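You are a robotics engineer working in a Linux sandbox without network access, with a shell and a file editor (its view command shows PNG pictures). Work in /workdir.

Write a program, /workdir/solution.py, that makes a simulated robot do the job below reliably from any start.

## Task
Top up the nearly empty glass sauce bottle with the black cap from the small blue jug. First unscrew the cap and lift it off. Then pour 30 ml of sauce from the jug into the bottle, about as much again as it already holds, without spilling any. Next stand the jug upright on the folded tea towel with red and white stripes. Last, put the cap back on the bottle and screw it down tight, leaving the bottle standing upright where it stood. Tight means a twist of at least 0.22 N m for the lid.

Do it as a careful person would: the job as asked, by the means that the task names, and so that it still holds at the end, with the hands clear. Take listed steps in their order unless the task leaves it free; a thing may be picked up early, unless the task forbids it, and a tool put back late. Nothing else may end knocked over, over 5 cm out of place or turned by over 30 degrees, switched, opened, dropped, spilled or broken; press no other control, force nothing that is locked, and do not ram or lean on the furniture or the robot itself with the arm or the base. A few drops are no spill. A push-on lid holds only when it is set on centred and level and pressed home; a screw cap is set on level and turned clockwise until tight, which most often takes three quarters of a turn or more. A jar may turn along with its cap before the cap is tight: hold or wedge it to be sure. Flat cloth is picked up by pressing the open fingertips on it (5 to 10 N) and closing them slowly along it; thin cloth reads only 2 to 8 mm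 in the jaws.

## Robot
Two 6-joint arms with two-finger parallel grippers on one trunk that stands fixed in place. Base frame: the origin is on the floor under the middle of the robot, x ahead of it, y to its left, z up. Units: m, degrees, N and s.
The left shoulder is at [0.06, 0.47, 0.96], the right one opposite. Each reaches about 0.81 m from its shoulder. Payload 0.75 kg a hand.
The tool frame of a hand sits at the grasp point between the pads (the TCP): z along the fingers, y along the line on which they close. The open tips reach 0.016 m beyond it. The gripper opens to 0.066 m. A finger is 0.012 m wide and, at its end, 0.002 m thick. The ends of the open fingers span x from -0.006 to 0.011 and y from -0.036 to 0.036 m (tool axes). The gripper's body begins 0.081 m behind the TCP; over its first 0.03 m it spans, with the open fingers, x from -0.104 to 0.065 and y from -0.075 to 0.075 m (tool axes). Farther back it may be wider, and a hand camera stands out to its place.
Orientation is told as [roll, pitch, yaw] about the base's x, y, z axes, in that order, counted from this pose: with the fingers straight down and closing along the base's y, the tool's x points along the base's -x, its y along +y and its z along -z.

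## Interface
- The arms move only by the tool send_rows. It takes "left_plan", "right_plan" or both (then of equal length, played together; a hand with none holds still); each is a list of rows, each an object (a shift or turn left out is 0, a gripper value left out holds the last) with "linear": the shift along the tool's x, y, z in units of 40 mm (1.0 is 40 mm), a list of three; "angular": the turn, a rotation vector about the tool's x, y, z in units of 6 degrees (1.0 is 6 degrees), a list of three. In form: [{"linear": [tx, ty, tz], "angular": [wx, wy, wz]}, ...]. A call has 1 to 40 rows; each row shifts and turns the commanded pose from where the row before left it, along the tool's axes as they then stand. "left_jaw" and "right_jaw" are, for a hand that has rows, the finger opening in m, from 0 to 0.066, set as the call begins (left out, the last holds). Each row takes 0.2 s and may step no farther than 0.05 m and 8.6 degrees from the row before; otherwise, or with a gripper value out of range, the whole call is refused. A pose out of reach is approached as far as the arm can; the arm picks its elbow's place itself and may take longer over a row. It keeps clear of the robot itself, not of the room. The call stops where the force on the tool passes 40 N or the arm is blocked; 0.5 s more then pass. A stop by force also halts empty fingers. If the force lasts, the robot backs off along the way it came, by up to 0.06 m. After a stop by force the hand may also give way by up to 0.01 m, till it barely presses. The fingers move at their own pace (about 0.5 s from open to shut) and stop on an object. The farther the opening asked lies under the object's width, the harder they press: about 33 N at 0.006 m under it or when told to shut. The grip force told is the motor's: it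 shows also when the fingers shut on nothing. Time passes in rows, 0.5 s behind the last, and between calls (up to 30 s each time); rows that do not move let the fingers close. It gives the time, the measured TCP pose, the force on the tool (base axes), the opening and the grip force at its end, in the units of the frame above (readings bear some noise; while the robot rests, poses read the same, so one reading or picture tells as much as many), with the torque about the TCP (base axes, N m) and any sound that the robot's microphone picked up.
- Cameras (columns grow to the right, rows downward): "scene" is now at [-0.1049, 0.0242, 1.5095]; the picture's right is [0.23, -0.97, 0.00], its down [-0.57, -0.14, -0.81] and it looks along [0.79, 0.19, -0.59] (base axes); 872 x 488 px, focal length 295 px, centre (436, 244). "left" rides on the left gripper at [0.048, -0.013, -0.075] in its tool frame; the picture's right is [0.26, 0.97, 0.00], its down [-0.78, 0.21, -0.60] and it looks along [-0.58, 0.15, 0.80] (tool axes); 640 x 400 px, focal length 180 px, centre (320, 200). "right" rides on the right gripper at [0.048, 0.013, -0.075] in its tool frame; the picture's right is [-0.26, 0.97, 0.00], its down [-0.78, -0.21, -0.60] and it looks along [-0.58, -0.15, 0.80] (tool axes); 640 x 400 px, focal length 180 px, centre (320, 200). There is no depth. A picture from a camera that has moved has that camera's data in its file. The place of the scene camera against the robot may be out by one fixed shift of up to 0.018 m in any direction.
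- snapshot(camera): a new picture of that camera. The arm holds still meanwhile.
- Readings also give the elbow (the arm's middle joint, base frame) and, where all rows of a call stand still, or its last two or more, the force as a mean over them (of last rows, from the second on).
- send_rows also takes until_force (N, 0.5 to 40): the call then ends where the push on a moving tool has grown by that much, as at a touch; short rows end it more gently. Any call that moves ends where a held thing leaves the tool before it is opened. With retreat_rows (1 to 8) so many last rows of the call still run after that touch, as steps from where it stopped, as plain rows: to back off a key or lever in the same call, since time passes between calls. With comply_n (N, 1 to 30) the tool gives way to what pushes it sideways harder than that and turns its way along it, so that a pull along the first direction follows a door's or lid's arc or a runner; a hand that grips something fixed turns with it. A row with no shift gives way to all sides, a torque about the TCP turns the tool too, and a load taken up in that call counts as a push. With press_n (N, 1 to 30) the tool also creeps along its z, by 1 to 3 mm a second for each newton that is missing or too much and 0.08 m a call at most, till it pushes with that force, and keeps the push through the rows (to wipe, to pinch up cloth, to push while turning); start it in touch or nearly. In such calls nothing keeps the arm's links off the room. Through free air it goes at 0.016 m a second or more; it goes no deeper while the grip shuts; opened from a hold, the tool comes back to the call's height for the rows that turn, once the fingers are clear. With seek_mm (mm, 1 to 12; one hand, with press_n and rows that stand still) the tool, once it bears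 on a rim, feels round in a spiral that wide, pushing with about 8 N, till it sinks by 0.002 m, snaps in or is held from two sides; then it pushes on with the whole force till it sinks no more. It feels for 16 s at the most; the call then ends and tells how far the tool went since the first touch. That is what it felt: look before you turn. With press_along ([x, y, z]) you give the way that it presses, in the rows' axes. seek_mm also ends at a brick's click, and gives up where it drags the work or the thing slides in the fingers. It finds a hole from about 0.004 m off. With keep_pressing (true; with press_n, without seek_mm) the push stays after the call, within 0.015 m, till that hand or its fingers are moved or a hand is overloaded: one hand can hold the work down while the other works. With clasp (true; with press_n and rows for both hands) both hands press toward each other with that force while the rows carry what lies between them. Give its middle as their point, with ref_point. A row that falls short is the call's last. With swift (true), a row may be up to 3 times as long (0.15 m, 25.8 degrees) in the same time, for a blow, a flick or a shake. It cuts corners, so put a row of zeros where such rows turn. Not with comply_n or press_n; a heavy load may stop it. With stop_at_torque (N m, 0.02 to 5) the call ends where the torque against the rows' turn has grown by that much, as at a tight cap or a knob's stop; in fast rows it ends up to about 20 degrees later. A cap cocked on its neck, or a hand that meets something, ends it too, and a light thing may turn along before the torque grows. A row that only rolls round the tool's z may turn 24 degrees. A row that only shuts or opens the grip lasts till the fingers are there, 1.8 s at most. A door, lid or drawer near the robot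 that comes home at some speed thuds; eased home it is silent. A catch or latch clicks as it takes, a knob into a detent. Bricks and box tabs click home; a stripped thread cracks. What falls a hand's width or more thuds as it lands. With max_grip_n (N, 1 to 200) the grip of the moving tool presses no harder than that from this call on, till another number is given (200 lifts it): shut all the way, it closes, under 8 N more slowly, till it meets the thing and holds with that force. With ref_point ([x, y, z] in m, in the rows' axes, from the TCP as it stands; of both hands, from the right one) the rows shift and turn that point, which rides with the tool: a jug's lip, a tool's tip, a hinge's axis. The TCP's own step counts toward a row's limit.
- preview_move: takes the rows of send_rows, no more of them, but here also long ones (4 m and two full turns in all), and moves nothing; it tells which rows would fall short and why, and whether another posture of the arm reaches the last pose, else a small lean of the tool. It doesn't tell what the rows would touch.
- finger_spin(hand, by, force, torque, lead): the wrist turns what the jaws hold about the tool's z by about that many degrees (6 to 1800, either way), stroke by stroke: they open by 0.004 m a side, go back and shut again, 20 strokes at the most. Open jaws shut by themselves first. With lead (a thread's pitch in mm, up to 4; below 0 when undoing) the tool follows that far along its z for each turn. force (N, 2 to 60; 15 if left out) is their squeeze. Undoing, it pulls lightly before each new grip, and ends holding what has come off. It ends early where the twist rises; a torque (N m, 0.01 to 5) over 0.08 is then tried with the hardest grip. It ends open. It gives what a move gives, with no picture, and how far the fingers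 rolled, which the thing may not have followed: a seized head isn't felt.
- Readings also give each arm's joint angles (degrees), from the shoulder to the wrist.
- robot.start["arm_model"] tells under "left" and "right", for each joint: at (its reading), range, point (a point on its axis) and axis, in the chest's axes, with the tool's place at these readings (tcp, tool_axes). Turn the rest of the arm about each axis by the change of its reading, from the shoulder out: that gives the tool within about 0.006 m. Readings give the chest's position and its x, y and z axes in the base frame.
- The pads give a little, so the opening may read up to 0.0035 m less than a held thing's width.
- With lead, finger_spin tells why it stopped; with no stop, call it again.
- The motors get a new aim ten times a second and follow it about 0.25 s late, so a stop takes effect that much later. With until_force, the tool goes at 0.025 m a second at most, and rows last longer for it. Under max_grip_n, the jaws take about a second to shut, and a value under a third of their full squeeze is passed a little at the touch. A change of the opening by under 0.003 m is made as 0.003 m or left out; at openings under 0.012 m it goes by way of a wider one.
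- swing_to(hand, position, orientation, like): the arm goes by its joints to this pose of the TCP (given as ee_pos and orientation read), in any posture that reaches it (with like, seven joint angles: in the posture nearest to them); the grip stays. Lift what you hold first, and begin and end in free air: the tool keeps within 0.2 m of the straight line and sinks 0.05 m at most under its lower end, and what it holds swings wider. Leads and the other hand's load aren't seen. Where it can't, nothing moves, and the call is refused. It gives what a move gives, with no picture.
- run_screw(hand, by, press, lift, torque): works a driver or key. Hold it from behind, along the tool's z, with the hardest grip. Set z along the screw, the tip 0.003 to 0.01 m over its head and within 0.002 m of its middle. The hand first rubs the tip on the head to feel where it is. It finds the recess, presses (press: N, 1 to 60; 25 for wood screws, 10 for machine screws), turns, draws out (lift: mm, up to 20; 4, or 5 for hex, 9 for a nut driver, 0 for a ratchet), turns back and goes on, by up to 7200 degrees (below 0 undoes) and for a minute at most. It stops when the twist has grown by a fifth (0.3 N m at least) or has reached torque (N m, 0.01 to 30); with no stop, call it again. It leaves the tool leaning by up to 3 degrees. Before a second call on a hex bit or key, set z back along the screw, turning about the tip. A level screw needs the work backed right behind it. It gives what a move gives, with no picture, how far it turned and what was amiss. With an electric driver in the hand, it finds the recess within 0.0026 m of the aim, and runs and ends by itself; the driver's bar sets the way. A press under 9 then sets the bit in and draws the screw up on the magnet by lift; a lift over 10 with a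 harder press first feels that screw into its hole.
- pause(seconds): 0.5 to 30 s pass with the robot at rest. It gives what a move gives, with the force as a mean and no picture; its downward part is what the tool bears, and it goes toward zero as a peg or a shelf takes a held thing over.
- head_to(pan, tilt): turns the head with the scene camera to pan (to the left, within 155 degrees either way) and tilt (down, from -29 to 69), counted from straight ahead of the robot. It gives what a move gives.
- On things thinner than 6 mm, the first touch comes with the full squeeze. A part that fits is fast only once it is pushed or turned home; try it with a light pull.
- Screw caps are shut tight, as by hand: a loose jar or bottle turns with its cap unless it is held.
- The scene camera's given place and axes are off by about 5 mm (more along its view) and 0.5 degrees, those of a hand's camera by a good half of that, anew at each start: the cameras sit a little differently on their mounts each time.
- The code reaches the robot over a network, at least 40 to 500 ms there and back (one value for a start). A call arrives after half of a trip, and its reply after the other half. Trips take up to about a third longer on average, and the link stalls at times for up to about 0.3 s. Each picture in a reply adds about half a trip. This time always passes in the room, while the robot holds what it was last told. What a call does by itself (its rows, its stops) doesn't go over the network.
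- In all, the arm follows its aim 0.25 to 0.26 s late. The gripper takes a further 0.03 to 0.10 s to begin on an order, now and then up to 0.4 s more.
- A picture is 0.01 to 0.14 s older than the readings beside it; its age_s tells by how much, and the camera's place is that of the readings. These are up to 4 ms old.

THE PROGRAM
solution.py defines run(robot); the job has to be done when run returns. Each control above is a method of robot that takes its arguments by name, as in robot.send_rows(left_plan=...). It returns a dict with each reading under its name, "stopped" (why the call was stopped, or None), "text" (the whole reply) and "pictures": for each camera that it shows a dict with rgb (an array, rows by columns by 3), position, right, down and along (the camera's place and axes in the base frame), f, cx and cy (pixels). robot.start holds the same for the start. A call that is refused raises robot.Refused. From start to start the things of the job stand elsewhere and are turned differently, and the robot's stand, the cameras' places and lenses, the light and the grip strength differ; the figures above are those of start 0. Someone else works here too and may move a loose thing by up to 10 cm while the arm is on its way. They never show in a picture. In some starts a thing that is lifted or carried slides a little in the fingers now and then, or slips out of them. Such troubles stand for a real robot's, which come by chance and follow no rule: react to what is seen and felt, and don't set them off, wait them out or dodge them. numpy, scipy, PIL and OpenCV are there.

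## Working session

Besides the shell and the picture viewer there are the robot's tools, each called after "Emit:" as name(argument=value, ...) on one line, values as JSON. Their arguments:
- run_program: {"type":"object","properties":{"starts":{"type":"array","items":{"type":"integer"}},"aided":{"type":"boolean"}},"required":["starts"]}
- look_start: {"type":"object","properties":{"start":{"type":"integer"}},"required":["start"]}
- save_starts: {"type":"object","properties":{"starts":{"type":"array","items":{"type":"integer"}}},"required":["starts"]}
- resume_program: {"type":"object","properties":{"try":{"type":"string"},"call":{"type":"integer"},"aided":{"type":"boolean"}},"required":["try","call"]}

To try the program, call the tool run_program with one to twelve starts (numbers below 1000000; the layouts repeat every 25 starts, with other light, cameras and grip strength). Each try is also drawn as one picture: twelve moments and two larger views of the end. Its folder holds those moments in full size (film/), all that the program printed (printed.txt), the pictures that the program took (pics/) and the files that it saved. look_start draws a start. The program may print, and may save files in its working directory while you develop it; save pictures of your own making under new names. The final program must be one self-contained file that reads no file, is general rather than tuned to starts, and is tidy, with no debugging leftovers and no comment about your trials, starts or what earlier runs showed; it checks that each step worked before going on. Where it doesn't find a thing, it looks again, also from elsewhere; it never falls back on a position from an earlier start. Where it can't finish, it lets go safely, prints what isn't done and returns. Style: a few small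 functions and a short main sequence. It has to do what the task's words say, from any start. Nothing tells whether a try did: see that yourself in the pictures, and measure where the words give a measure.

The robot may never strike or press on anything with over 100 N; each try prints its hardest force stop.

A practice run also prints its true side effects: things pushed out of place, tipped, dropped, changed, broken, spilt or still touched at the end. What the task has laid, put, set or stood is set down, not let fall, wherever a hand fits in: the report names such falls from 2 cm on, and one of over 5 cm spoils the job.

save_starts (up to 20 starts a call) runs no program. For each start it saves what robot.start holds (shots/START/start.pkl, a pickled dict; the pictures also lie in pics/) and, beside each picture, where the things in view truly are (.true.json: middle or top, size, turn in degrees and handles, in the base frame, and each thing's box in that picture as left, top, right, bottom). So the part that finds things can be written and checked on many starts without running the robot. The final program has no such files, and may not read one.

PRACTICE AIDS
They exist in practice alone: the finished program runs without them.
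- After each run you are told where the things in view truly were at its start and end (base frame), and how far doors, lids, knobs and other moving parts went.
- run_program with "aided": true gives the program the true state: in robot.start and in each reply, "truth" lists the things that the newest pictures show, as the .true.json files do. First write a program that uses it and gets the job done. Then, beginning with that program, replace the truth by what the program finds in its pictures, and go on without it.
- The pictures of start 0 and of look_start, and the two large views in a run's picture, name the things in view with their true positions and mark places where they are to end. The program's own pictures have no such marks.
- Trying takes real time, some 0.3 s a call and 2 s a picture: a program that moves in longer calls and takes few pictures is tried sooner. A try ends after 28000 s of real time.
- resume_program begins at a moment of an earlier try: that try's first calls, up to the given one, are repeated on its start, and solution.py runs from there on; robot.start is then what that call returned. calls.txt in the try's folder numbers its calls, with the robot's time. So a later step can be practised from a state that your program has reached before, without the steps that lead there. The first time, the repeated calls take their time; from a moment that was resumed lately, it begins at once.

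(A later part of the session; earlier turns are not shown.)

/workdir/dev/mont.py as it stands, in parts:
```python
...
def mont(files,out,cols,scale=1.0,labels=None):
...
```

```bash
cd /workdir; ls; ls dev runs; wc -l dev/*.py; cat dev/lib0.py
```

```text
dev
pics
runs
shots
solution.py
start0
dev:
arm0.py
cfg.py
e1.py
e2.py
e3.py
e4.py
e5.py
e6.py
fitjug.py
lib0.py
mont.py
t1.py
vis0.py
vz.py

runs:
003_start3
004_start7
005_start19
005_start28
005_start3
006_start28
006_start3
007_start28
007_start3
008_start0
008_start6
009_start32
009_start7
   50 dev/arm0.py
    1 dev/cfg.py
   22 dev/e1.py
   20 dev/e2.py
   21 dev/e3.py
   26 dev/e4.py
   28 dev/e5.py
   29 dev/e6.py
   69 dev/fitjug.py
   93 dev/lib0.py
   12 dev/mont.py
   30 dev/t1.py
   80 dev/vis0.py
   23 dev/vz.py
  504 total
import numpy as np, cv2, pickle, json
from scipy.spatial.transform import Rotation as Rot
R0=np.diag([-1.,1,-1])
def rot(v): return Rot.from_rotvec(np.radians(v)).as_matrix()
def from_rpy(o): return Rot.from_euler('xyz',o,degrees=True).as_matrix()@R0
def to_rpy(R):
    import warnings
    with warnings.catch_warnings():
        warnings.simplefilter('ignore')
        return Rot.from_matrix(R@R0).as_euler('xyz',degrees=True)
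def rvec(R): return np.degrees(Rot.from_matrix(R).as_rotvec())
def unit(v): v=np.asarray(v,float); return v/np.linalg.norm(v)
def aim(az,pitch,roll=0):
    "fingers toward azimuth az, pitch below horizontal; roll 0: camera below"
    return rot([0,0,az])@rot([0,pitch-90,0])@R0@rot([0,0,roll])
SIGN={'left':-1,'right':1}
SH={'left':np.array([.06,.47,.96]),'right':np.array([.06,-.47,.96])}
L1,L2,L3=0.3059,0.3,0.1997
OFF=11.25
LO=np.array([-175,-104,2,-175,-105,-175.]);HI=np.array([175,70,178,175,126,175.])
def fk(h,q):
    s=SIGN[h]
    if len(q)==7: q=np.delete(q,2)
    A=rot([0,0,s*q[0]])@rot([0,q[1]+OFF,0]); el=SH[h]+A[:,2]*L1
    A=A@rot([0,q[2]-OFF,0]); wr=el+A[:,2]*L2
    A=A@rot([0,0,s*q[3]])@rot([0,q[4],0])@rot([0,0,s*q[5]])
    return A,wr+A[:,2]*L3,el,wr
def ik(h,R,p):
    s=SIGN[h]; w=p-R[:,2]*L3-SH[h]; d=np.linalg.norm(w)
    if d>L1+L2-1e-4: return []
    az=np.degrees(np.arctan2(w[1],w[0]))
    bend=np.degrees(np.arccos((d*d-L1*L1-L2*L2)/(2*L1*L2)))
    up=np.degrees(np.arccos(w[2]/d)-np.arccos((d*d+L1*L1-L2*L2)/(2*L1*d)))
    M=(rot([0,0,az])@rot([0,up+bend,0])).T@R
    out=[]
    for f in (1,-1):
        b=f*np.degrees(np.arccos(np.clip(M[2,2],-1,1)))
        a=np.degrees(np.arctan2(f*M[1,2],f*M[0,2])); c=np.degrees(np.arctan2(f*M[2,1],-f*M[2,0]))
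        q=np.array([s*az,up-OFF,bend+OFF,s*a,b,s*c])
        if np.all(q>LO) and np.all(q<HI): out.append(q)
    return out
def pose(r,h): return from_rpy(r[h+'_orientation']),np.array(r[h+'_ee_pos'])
def rows_between(Ra,pa,Rb,pb,step=0.03,turn=6,n=None):
    w=rvec(Ra.T@Rb)
    if n is None: n=int(max(1,np.ceil(np.linalg.norm(pb-pa)/step),np.ceil(np.linalg.norm(w)/turn)))
    rows=[];R=Ra
    for i in range(n):
        rows.append({'linear':(R.T@(pb-pa)/n/0.04).tolist(),'angular':(w/n/6).tolist()}); R=R@rot(w/n)
    return rows
CAMP={'left':np.array([.048,-.013,-.075]),'right':np.array([.048,.013,-.075])}
def camR(h):
    s=1 if h=='left' else -1
    M=np.array([[.26*s,.97,0],[-.78,.21*s,-.6],[-.58,.15*s,.8]]).T
    u,_,v=np.linalg.svd(M); return u@v
def thing(r,n):
    t=r['truth']; t=t['things'] if isinstance(t,dict) else t
    for x in t:
        if x['name']==n: return x
class Arm:
    def __init__(s,robot,h):
        s.r=robot;s.h=h;s.last=robot.start;s.R,s.p=pose(robot.start,h)
    def swing(s,R,p,flip=None):
        qs=ik(s.h,R,np.array(p))
        if not qs: print('no ik',p); return None
        cur=np.delete(s.last[s.h+'_joint angles'],2)
        q=min(qs,key=lambda q:np.abs(q-cur).sum()) if flip is None else [q for q in qs if (q[4]<0)==flip][0]
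        s.last=s.r.swing_to(hand=s.h,position=list(map(float,p)),orientation=to_rpy(R).tolist(),like=np.insert(q,2,0).tolist())
        s.R,s.p=R,np.array(p,float); s.rep('swing'); return s.last
    def go(s,R=None,p=None,jaw=None,step=.03,turn=6,still=0,n=None,**kw):
        R=s.R if R is None else R; p=s.p if p is None else np.array(p,float)
        rows=rows_between(s.R,s.p,R,p,step,turn,n)+[{}]*still
        a={s.h+'_plan':rows}
        if jaw is not None: a[s.h+'_jaw']=jaw
        s.last=s.r.send_rows(**a,**kw); s.R,s.p=R,p
        s.rep('go')
        if s.last['stopped']: s.R,s.p=pose(s.last,s.h)
        return s.last
    def rep(s,t):
        r=s.last;R,p=pose(r,s.h)
        print(t,s.h,'t',r['clock'],'p',p,'err',((p-s.p)*1000).round(1),rvec(R@s.R.T).round(1),'F',r[s.h+'_ft_force'],'M',r[s.h+'_moment'],'w',r[s.h+'_grip_width'],r[s.h+'_grasp_force'],'q',r[s.h+'_joint angles'],r['stopped'],list(r.get('pictures',{})))
def dirv(az): return np.array([np.cos(np.radians(az)),np.sin(np.radians(az)),0])
def qnear(h,R,p,q):
    qs=ik(h,R,np.array(p)); return min(qs,key=lambda a:np.abs(a-q).sum()) if qs else None
def settle(A,R,p,n=5,tol=.0012,**kw):
    p=np.array(p,float); rep=A.rep; A.rep=lambda t:0
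    Rm,pm=pose(A.last,A.h)
    A.go(R@Rm.T@A.R,p+(A.p-pm),**kw)
    for i in range(n):
        Rm,pm=pose(A.last,A.h)
        if np.linalg.norm(pm-p)<tol and np.linalg.norm(rvec(R@Rm.T))<.6 or A.last['stopped']: break
        A.go(R@Rm.T@A.R,A.p+(p-pm))
    A.rep=rep
    Rm,pm=pose(A.last,A.h); print('settle',A.h,i,((pm-p)*1000).round(1),rvec(Rm@R.T).round(1),A.last['stopped'])
```

```bash
cd /workdir; cat dev/vis0.py dev/arm0.py dev/cfg.py dev/e6.py dev/vz.py dev/mont.py
```

```text
TH=np.radians(np.arange(0,360,7.5))
def ring(z,r): return np.stack([r*np.cos(TH),r*np.sin(TH),z+0*TH],1)
def chain(rings): return [np.vstack(x)/1000 for x in zip(rings,rings[1:])]
def jug_shape(s):
    zs=[0,s[0],s[1],s[2],s[3],s[4],100]; rs=s[5:12]
    sp,z0,wid,dz=s[12:16]
    ang=np.abs((np.degrees(TH)+180)%360-180)
    bump=np.exp(-(ang/wid)**2)
    rings=[]
    for z,r in zip(zs,rs):
        k=np.clip((z-z0)/(100-z0),0,1)**s[24]
        rings.append(ring(z+dz*k*bump,r+sp*k*bump))
    P=np.array([[-26,s[16]],[s[17],s[18]],[s[19],s[20]],[-34,s[21]]])
    t=np.linspace(0,1,15)[:,None]; C=(1-t)**3*P[0]+3*t*(1-t)**2*P[1]+3*t*t*(1-t)*P[2]+t**3*P[3]
    T=np.gradient(C,axis=0);T/=np.linalg.norm(T,axis=1)[:,None]
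    a=TH[::4]
    hr=[np.stack([c[0]-d[1]*s[22]*np.cos(a),s[23]*np.sin(a),c[1]+d[0]*s[22]*np.cos(a)],1) for c,d in zip(C,T)]
    return chain(rings)+chain(hr)
JS=np.array([16.0,36.6,59.4,77.3,91.5,26.4,32.5,37.3,33.4,28.8,29.8,30.4,8.2,78.4,18.4,0.8,81.4,-74.8,105.6,-93.2,43.6,25.0,3.8,6.8,0.4])
JUG=jug_shape(JS)
def proj(c,P):
    P=np.asarray(P)-c['position']; z=np.maximum(P@c['along'],1e-3)
    return np.stack([c['cx']+c['f']*(P@c['right'])/z,c['cy']+c['f']*(P@c['down'])/z],-1)
def sample(im,u):
    u=(u-.5).astype(np.float32); return cv2.remap(im,u[...,0],u[...,1],cv2.INTER_LINEAR,borderMode=cv2.BORDER_REPLICATE)
def silhouette(c,hulls,R,p,k=1):
    m=np.zeros((c['rgb'].shape[0]*k,c['rgb'].shape[1]*k),np.uint8)
    for h in hulls:
        u=np.clip(proj(c,h@R.T+p),-4000,4000)
        cv2.fillConvexPoly(m,cv2.convexHull(np.round((u*k-.5)*16).astype(np.int32)),1,shift=4)
    return m
def outline(c,hulls,R,p,gap=1.5):
    X,N=[],[]
    for h in hulls:
        u=proj(c,h@R.T+p); i=cv2.convexHull(u.astype(np.float32),returnPoints=False)[:,0]; i=np.r_[i,i[0]]
        e=np.diff(u[i],axis=0); ln=np.linalg.norm(e,axis=1); cum=np.r_[0,np.cumsum(ln)]
        at=np.arange(gap/2,cum[-1],gap); k=np.searchsorted(cum,at)-1; t=((at-cum[k])/ln[k])[:,None]
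        X.append(h[i[k]]*(1-t)+h[i[k+1]]*t); N.append(e[k,::-1]*[1,-1]/ln[k,None])
    X,N=np.vstack(X),np.vstack(N)
    keep=sample(silhouette(c,hulls,R,p,2),(proj(c,X@R.T+p)+N*.8)[None]*2)[0]==0
    return X[keep],N[keep]
def blue_edges(c,u,N,reach):
    s=np.arange(-reach-3,reach+3.1,.5)
    f=sample(c['rgb'].astype(np.float32),u[:,None]+s[None,:,None]*N[:,None])
    ch=f[...,2]-(f[...,0]+f[...,1])/2
    b=np.clip((ch/(f[...,2]+20)-.08)/.15,0,1)
    ins=(b[:,:-12]+b[:,2:-10]+b[:,3:-9])/3; out=(b[:,12:]+b[:,10:-2]+b[:,9:-3])/3
    g=np.linalg.norm(f[:,7:-5]-f[:,5:-7],axis=2)+2*(ch[:,5:-7]-ch[:,7:-5])
    return s[6:-6],np.clip(ins-out,0,1)*np.sqrt(np.clip(g,0,None))/5
def best_offsets(s,score,reach):
    sc=score*np.exp(-.5*(s/reach)**2); k=np.clip(sc.argmax(1),1,len(s)-2); r=np.arange(len(k))
    a,b,c=score[r,k-1],score[r,k],score[r,k+1]
    d=np.clip((a-c)/np.minimum(2*(a-2*b+c),-1e-6),-.5,.5)
    return s[k]+d*(s[1]-s[0]),np.clip(b,0,1)**2
def fit(c,hulls,edges,R,p,sig=(.03,.03,.03,4,4,15),reaches=(12,10,8,6,4,3,2,2),mid=.05,hide=None):
    R0_,p0=R,p+R[:,2]*mid; W=1/np.array(sig)**2
    for reach in reaches:
        X,N=outline(c,hulls,R,p); P=X@R.T+p; u=proj(c,P); m=p+R[:,2]*mid
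        d,w=best_offsets(*edges(c,u,N,reach),reach)
        if hide is not None: vis=sample(hide,u[None])[0]==0; w=w*vis
        else: vis=np.ones(len(w),bool)
        Jm=np.stack([((proj(c,P+1e-4*v)-u)*N).sum(1)/1e-4 for v in list(np.eye(3))+[np.cross(a,P-m)*np.pi/180 for a in np.eye(3)]],1)
        x0=np.r_[m-p0,rvec(R@R0_.T)]; x=np.zeros(6)
        for _ in range(5):
            ww=w/(1+((d-Jm@x)/(reach/4))**2)/(1+reach)**2
            x=np.linalg.solve(Jm.T@(ww[:,None]*Jm)+np.diag(W),Jm.T@(ww*d)-W*x0)
        R=rot(x[3:])@R; p=m+x[:3]-R[:,2]*mid
    return R,p,(w*(np.abs(d-Jm@x)<1.2)).sum()/max(vis.sum(),1)
def blueness(c):
    f=cv2.GaussianBlur(c['rgb'],(0,0),.8).astype(np.float32)
    return np.clip(((f[...,2]-(f[...,0]+f[...,1])/2)/(f[...,2]+20)-.08)/.15,0,1)
def shift_to(c,hulls,R,p,score,reach):
    m=silhouette(c,hulls,R,p); t=m*1.5-cv2.dilate(m,np.ones((13,13)))*.5
    x,y,w,h=cv2.boundingRect(cv2.dilate(m,np.ones((13,13))))
    big=np.pad(score,reach); r=cv2.matchTemplate(big[y:y+h+2*reach,x:x+w+2*reach],t[y:y+h,x:x+w].astype(np.float32),cv2.TM_CCORR)
    dy,dx=np.array(np.unravel_index(r.argmax(),r.shape))-reach
    z=(p+R[:,2]*.05-c['position'])@c['along']
    return p+(c['right']*dx+c['down']*dy)*z/c['f']
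def fit_jug(c,R,p,**k):
    return fit(c,JUG,blue_edges,R,shift_to(c,JUG,R,p,blueness(c),45),**k)
PLAY=np.array([.2,1.1,.6,.2,.45,.45]); SAG=np.array([0,-1.1,-.4,0,-.15,0])
def between(A,B,step=.02,turn=5):
    w=rvec(B[0]@A[0].T); n=int(max(1,np.ceil(np.linalg.norm(B[1]-A[1])/step),np.ceil(np.linalg.norm(w)/turn)))
    T=np.arange(1,n+1)/n if n<2 else (1-np.cos(np.pi*np.arange(1,int(n*1.5)+1)/int(n*1.5)))/2
    return [(rot(w*t)@A[0],A[1]+(B[1]-A[1])*t) for t in T]
class Hand:
    def __init__(s,robot,h):
        s.r,s.h=robot,h; s.side=np.zeros(6); s.read(robot.start)
    def read(s,r):
        s.last=r; s.R,s.p=pose(r,s.h); q=np.delete(r[s.h+'_joint angles'],2).astype(float)
        for _ in range(2):
            R,p=fk(s.h,q)[:2]; Jm=np.array([np.r_[(fk(s.h,q+.01*e)[1]-p)*1000,rvec(fk(s.h,q+.01*e)[0]@R.T)]/.01 for e in np.eye(6)]).T
            q=q+np.linalg.solve(Jm.T@Jm+np.eye(6)*.3,Jm.T@np.r_[(s.p-p)*1000,rvec(s.R@R.T)])
        s.q=q; s.F=np.array(r[s.h+'_ft_force']); s.w=r[s.h+'_grip_width']; return r
    def joints(s,poses):
        qs=[s.q]
        for R,p in poses:
            q=qnear(s.h,R,p,qs[-1])
            if q is None or np.abs(q-qs[-1]).max()>60: raise RuntimeError(f'no path {p} {qs[-1]} {q}')
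            qs.append(q)
        return qs[1:]
    def run(s,qs,jaw=None,still=0,**kw):
        q0=s.q; side,ref=s.side,s.q; aims=[s.q+SAG+PLAY*side]
        for q in qs:
            mv=np.abs(q-ref)>.06; side=np.where(mv,np.sign(q-ref),side); ref=np.where(mv,q,ref); aims.append(ref+SAG+PLAY*side)
        P=[fk(s.h,a)[:2] for a in aims]; rows=[]
        for A,B in zip(P,P[1:]): rows+=rows_between(*A,*B,step=.048,turn=8.4)
        rows+=[{}]*still
        for i in range(0,len(rows),40):
            a={s.h+'_plan':rows[i:i+40]}
            if jaw is not None: a[s.h+'_jaw']=jaw
            s.read(s.r.send_rows(**a,**kw))
            if s.last['stopped']: print('STOP',s.last['stopped']); break
        LOG.append(dict(h=s.h,q0=q0,aims=aims,want=qs[-1],q=s.q,F=s.F,M=s.last[s.h+'_moment'],t=s.last['clock'],stop=s.last['stopped'])); pickle.dump(LOG,open('log.pkl','wb'))
        s.side=np.clip((aims[-1]-SAG-s.q)/PLAY,-1,1)*(not s.last['stopped'])
    def go(s,R,p,n=3,tol=.0008,step=.02,turn=5,**kw):
        p=np.array(p,float); s.run(s.joints(between((s.R,s.p),(R,p),step,turn)),**kw); e=[]
        for i in range(n+1):
            e.append(round(np.linalg.norm(s.p-p)*1000,1))
            if i==n or s.last['stopped'] or (np.linalg.norm(s.p-p)<tol and np.linalg.norm(rvec(R@s.R.T))<.5): break
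            s.run(s.joints([(R,p)]))
        if VERB: print('  go',s.h,[float(x) for x in e],s.q.round(0))
    def swing(s,R,p,flip=None):
        qs=ik(s.h,R,np.array(p)); q=min(qs,key=lambda q:np.abs(q-s.q).sum()) if flip is None else [q for q in qs if (q[4]<0)==flip][0]
        q0=s.q; s.read(s.r.swing_to(hand=s.h,position=list(map(float,p)),orientation=to_rpy(R).tolist(),like=np.insert(q,2,0).tolist())); s.side=np.sign(q-q0)
    def grip(s,w,**kw): s.read(s.r.send_rows(**{s.h+'_plan':[{}]*3,s.h+'_jaw':w},**kw))
    def look(s,cam=None):
        s.shot=s.r.snapshot(camera=cam or s.h); return s.shot['pictures'][cam or s.h]
VERB=True
LOG=[]
PANS=[8.6,-1.4];MODES=[(45,[-.071,0,.063],0,.036),(35,[-.064,0,.081],40,.036)]
def run(robot):
    A=Hand(robot,'left');B=Hand(robot,'right')
    t=thing(robot.start,'cream jug'); pj=np.array(t['centre'])-[0,0,.05]; Rj=rot([0,0,t['yaw']+180])
    m=int(np.argmin([abs(robot.start['head pan, tilt'][0]-x) for x in PANS]))
    pit,pt,al,jaw=MODES[m]
    print('MODE',MODES[m])
    def tgt(back): R=Rj@rot([0,al,0])@aim(-90,pit); return R,pj+Rj@pt-R[:,2]*back
    R,p=tgt(.10); A.swing(R,p+[0,0,.03],flip=False)
    for back in (.09,.05):
        A.go(*tgt(back),n=1); Rj,pj,q=fit_jug(A.look(),Rj,pj); print('jug',pj.round(4),rvec(Rj).round(1),round(q,2))
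    A.go(*tgt(.035),jaw=jaw); A.go(*tgt(-.002),step=.008,n=1); A.look(); A.grip(0); print(A.last['left_grasp_force'])
    def rep(tag):
        t=thing(A.last,'cream jug'); Rr=A.R@Rh
        print(tag,'w',A.w,'true',t['centre'],t['yaw'],t['tilt'],'read',(A.p+A.R@(ph+Rh[:,2]*.05)).round(3),round(np.degrees(np.arccos(Rr[2,2])),1))
    Rh,ph=A.R.T@Rj,A.R.T@(pj-A.p); rep('shut')
    global VERB; VERB=False
    A.go(A.R,A.p+[0,0,.02],n=1,step=.008); rep('lift')
    A.go(A.R,A.p+[0,0,.04],n=1); rep('lift'); A.look()
    LIP=np.array([.0385,0,.1]); W=np.array([.42,.13,1.1]); az=45
    def pp(tilt):
        Rj=rot([0,0,az])@rot([0,tilt,0]); R=Rj@Rh.T; return R,W-Rj@LIP-R@ph
    A.go(*pp(0),n=1); rep('there')
    B.swing(aim(80,40),[.38,-.12,1.15]); B.go(aim(80,38),[.40,-.03,1.08],n=1)
    for tilt in range(10,90,5):
        if tilt<30 and tilt%10: continue
        try: A.go(*pp(tilt),n=1,turn=3); rep(tilt)
        except RuntimeError as e: print(e); break
        if tilt>=40: B.look()
    print(A.q); A.look()
from lib0 import *
from mont import mont
from PIL import Image
import glob
def load(f):
    d=json.load(open(f[:-4]+'.json')); d={k:(np.array(v) if isinstance(v,list) else v) for k,v in d.items()}
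    d['rgb']=np.array(Image.open(f).convert('RGB')); return d
def proj(c,P):
    P=np.asarray(P)-c['position']; z=P@c['along']
    return np.stack([c['cx']+c['f']*(P@c['right'])/z,c['cy']+c['f']*(P@c['down'])/z],-1)
def plane(c,o,u,v,w,h,s=4,gamma=1,grid=True):
    a=(np.arange(w*s)/s-w/2)/1000;b=(h/2-np.arange(h*s)/s)/1000
    P=np.asarray(o)+a[None,:,None]*u+b[:,None,None]*v
    m=(proj(c,P)-.5).astype(np.float32)
    im=cv2.remap(c['rgb'],m[...,0],m[...,1],cv2.INTER_CUBIC)
    im=(255*(im/255.)**gamma).astype(np.uint8)
    if grid:
        for x in range(-(w//20)*10,w//2+1,10):
            for y in range(-(h//20)*10,h//2+1,10):
                cv2.circle(im,(int((x+w/2)*s),int((h/2-y)*s)),2 if x and y else 3,(0,255,0) if x and y else (255,255,0),-1 if x%50==0 or y%50==0 else 1)
    return Image.fromarray(im)
def side(c,o,w,h,**k):
    d=np.asarray(o)-c['position'];d[2]=0;d=unit(d);return plane(c,o,np.cross(d,[0,0,1.]),np.array([0,0,1.]),w,h,**k)
import sys,numpy as np
from PIL import Image,ImageDraw
def mont(files,out,cols,scale=1.0,labels=None):
    ims=[Image.open(f).convert('RGB') if isinstance(f,str) else f for f in files]
    ims=[i.resize((int(i.width*scale),int(i.height*scale)),Image.LANCZOS) for i in ims]
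    w=max(i.width for i in ims);h=max(i.height for i in ims)
    rows=(len(ims)+cols-1)//cols
    M=Image.new('RGB',(w*cols,h*rows))
    for k,i in enumerate(ims):
        M.paste(i,((k%cols)*w,(k//cols)*h))
        ImageDraw.Draw(M).text(((k%cols)*w+3,(k//cols)*h+3),str(labels[k] if labels else k),fill=(255,255,0))
    M.save(out)
```

```bash
cd /workdir; ls runs/009_start32/pics runs/009_start7/pics | head -80; cat runs/009_start32/printed.txt | cut -c1-200; cat runs/009_start7/printed.txt | cut -c1-200 | head -20
```

```text
runs/009_start32/pics:
000_left.json
000_left.png
000_right.json
000_right.png
000_scene.json
000_scene.png
004_left.json
004_left.png
008_left.json
008_left.png
016_left.json
016_left.png
023_left.json
023_left.png
043_right.json
043_right.png
047_right.json
047_right.png
050_right.json
050_right.png
054_right.json
054_right.png
057_right.json
057_right.png
061_right.json
061_right.png
064_right.json
064_right.png
068_right.json
068_right.png
071_right.json
071_right.png
075_right.json
075_right.png
076_left.json
076_left.png

runs/009_start7/pics:
000_left.json
000_left.png
000_right.json
000_right.png
000_scene.json
000_scene.png
004_left.json
004_left.png
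008_left.json
008_left.png
016_left.json
016_left.png
022_left.json
022_left.png
042_right.json
042_right.png
046_right.json
046_right.png
049_right.json
049_right.png
053_right.json
053_right.png
056_right.json
056_right.png
060_right.json
060_right.png
063_right.json
063_right.png
067_right.json
067_right.png
070_right.json
070_right.png
074_right.json
074_right.png
075_left.json
075_left.png
MODE (35, [-0.064, 0, 0.081], 40, 0.036)
  go left [2.4, 3.7] [  9.  30.  74.  62.  96. -62.]
jug [0.5384 0.1537 0.9288] [-0.7 -0.1  4.8] 0.75
  go left [2.2, 0.8] [ 12.  32.  71.  64.  91. -59.]
jug [0.5367 0.1525 0.9269] [-2.7 -0.1  6.9] 0.76
  go left [2.2, 1.6, 2.6, 1.3] [ 14.  30.  77.  66.  86. -63.]
  go left [3.2, 1.3] [ 18.  31.  78.  68.  82. -63.]
32.5
shut w 0.0088 true [0.508, 0.14, 0.968] -172.0 11 read [0.537 0.155 0.977] 2.7
lift w 0.0088 true [0.507, 0.14, 0.983] -172.0 10 read [0.536 0.155 0.994] 2.1
lift w 0.0088 true [0.509, 0.14, 1.025] -171.0 10 read [0.537 0.155 1.037] 2.3
there w 0.0088 true [0.377, 0.073, 1.046] -135.0 9 read [0.391 0.105 1.054] 0.3
10 w 0.0088 true [0.372, 0.065, 1.052] -136.0 14 read [0.386 0.098 1.056] 10.5
20 w 0.0088 true [0.367, 0.06, 1.065] -136.0 22 read [0.382 0.093 1.065] 20.7
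30 w 0.0088 true [0.364, 0.057, 1.083] -137.0 30 read [0.379 0.089 1.079] 29.8
35 w 0.0088 true [0.364, 0.056, 1.087] -136.0 36 read [0.378 0.088 1.081] 35.1
40 w 0.0088 true [0.363, 0.055, 1.094] -136.0 40 read [0.377 0.086 1.086] 39.8
45 w 0.0088 true [0.364, 0.055, 1.1] -136.0 46 read [0.377 0.086 1.09 ] 45.3
50 w 0.0088 true [0.364, 0.055, 1.109] -136.0 50 read [0.376 0.085 1.097] 50.0
55 w 0.0088 true [0.363, 0.056, 1.116] -136.0 56 read [0.375 0.085 1.103] 55.7
60 w 0.0088 true [0.366, 0.059, 1.122] -135.0 60 read [0.377 0.087 1.108] 60.3
65 w 0.0085 true [0.367, 0.059, 1.132] -136.0 65 read [0.377 0.086 1.116] 65.1
70 w 0.0085 true [0.37, 0.062, 1.137] -136.0 69 read [0.379 0.088 1.12 ] 69.8
75 w 0.0085 true [0.372, 0.064, 1.143] -134.0 74 read [0.38  0.089 1.125] 74.6
80 w 0.0085 true [0.375, 0.067, 1.15] -131.0 80 read [0.382 0.091 1.13 ] 80.4
85 w 0.0085 true [0.379, 0.07, 1.152] -124.0 84 read [0.384 0.093 1.132] 85.1
[ 31.56344015   2.36328662 112.00073106 132.74117084  60.18224152
 -15.21868789]
MODE (45, [-0.071, 0, 0.063], 0, 0.036)
  go left [4.7, 1.3] [ 17.   7.  96.  47.  67. -86.]
jug [0.5329 0.1565 0.9248] [-1.9  0.3  1.6] 0.71
  go left [1.1, 1.5] [ 18.  14.  91.  49.  65. -87.]
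jug [0.533  0.1569 0.9225] [-1.8  0.2  2.9] 0.75
  go left [3.2, 1.6, 2.6, 2.3] [ 20.  15.  93.  50.  61. -88.]
  go left [4.3, 3.6] [ 23.  18.  93.  51.  57. -88.]
26.3
shut w 0.0 true [0.502, 0.144, 0.965] -163.0 0 read [0.533 0.158 0.972] 1.8
lift w 0.0 true [0.502, 0.144, 0.965] -163.0 0 read [0.534 0.158 0.994] 1.9
lift w 0.0 true [0.502, 0.144, 0.965] -163.0 0 read [0.534 0.158 1.033] 1.8
there w 0.0 true [0.502, 0.144, 0.965] -163.0 0 read [0.393 0.102 1.051] 0.4
10 w 0.0 true [0.502, 0.144, 0.965] -163.0 0 read [0.386 0.099 1.055] 9.8
20 w 0.0 true [0.502, 0.144, 0.965] -163.0 0 read [0.383 0.093 1.067] 19.8
30 w 0.0 true [0.502, 0.144, 0.965] -163.0 0 read [0.378 0.09  1.075] 30.1
35 w 0.0 true [0.502, 0.144, 0.965] -163.0 0 read [0.378 0.088 1.081] 35.3
40 w 0.0 true [0.502, 0.144, 0.965] -163.0 0 read [0.377 0.088 1.085] 40.2
45 w 0.0 true [0.502, 0.144, 0.965] -163.0 0 read [0.375 0.086 1.09 ] 45.8
50 w 0.0 true [0.502, 0.144, 0.965] -163.0 0 read [0.374 0.086 1.096] 50.3
55 w 0.0 true [0.502, 0.144, 0.965] -163.0 0 read [0.375 0.085 1.103] 55.5
```

View /workdir/start0/pics/000_scene.png

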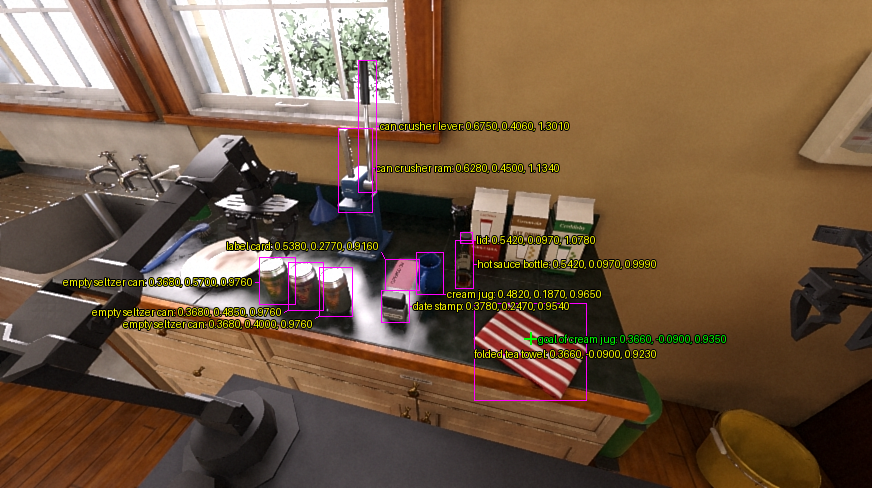

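```bash
cd /workdir/dev; python -c "
from mont import mont
from PIL import Image
import glob
f=sorted(glob.glob('../runs/009_start32/pics/*_left.png'))[1:5]+sorted(glob.glob('../runs/009_start7/pics/*_left.png'))[1:5]
mont([Image.open(x).rotate(180) for x in f],'/tmp/a.png',2,1.0,[x[-26:] for x in f])
f=sorted(glob.glob('../runs/009_start32/pics/*_right.png'))[1:]
mont([Image.open(x).rotate(180).crop((200,80,440,320)) for x in f],'/tmp/b.png',4,1.7,[x[-26:] for x in f])
"
```

```text
(no output)
```

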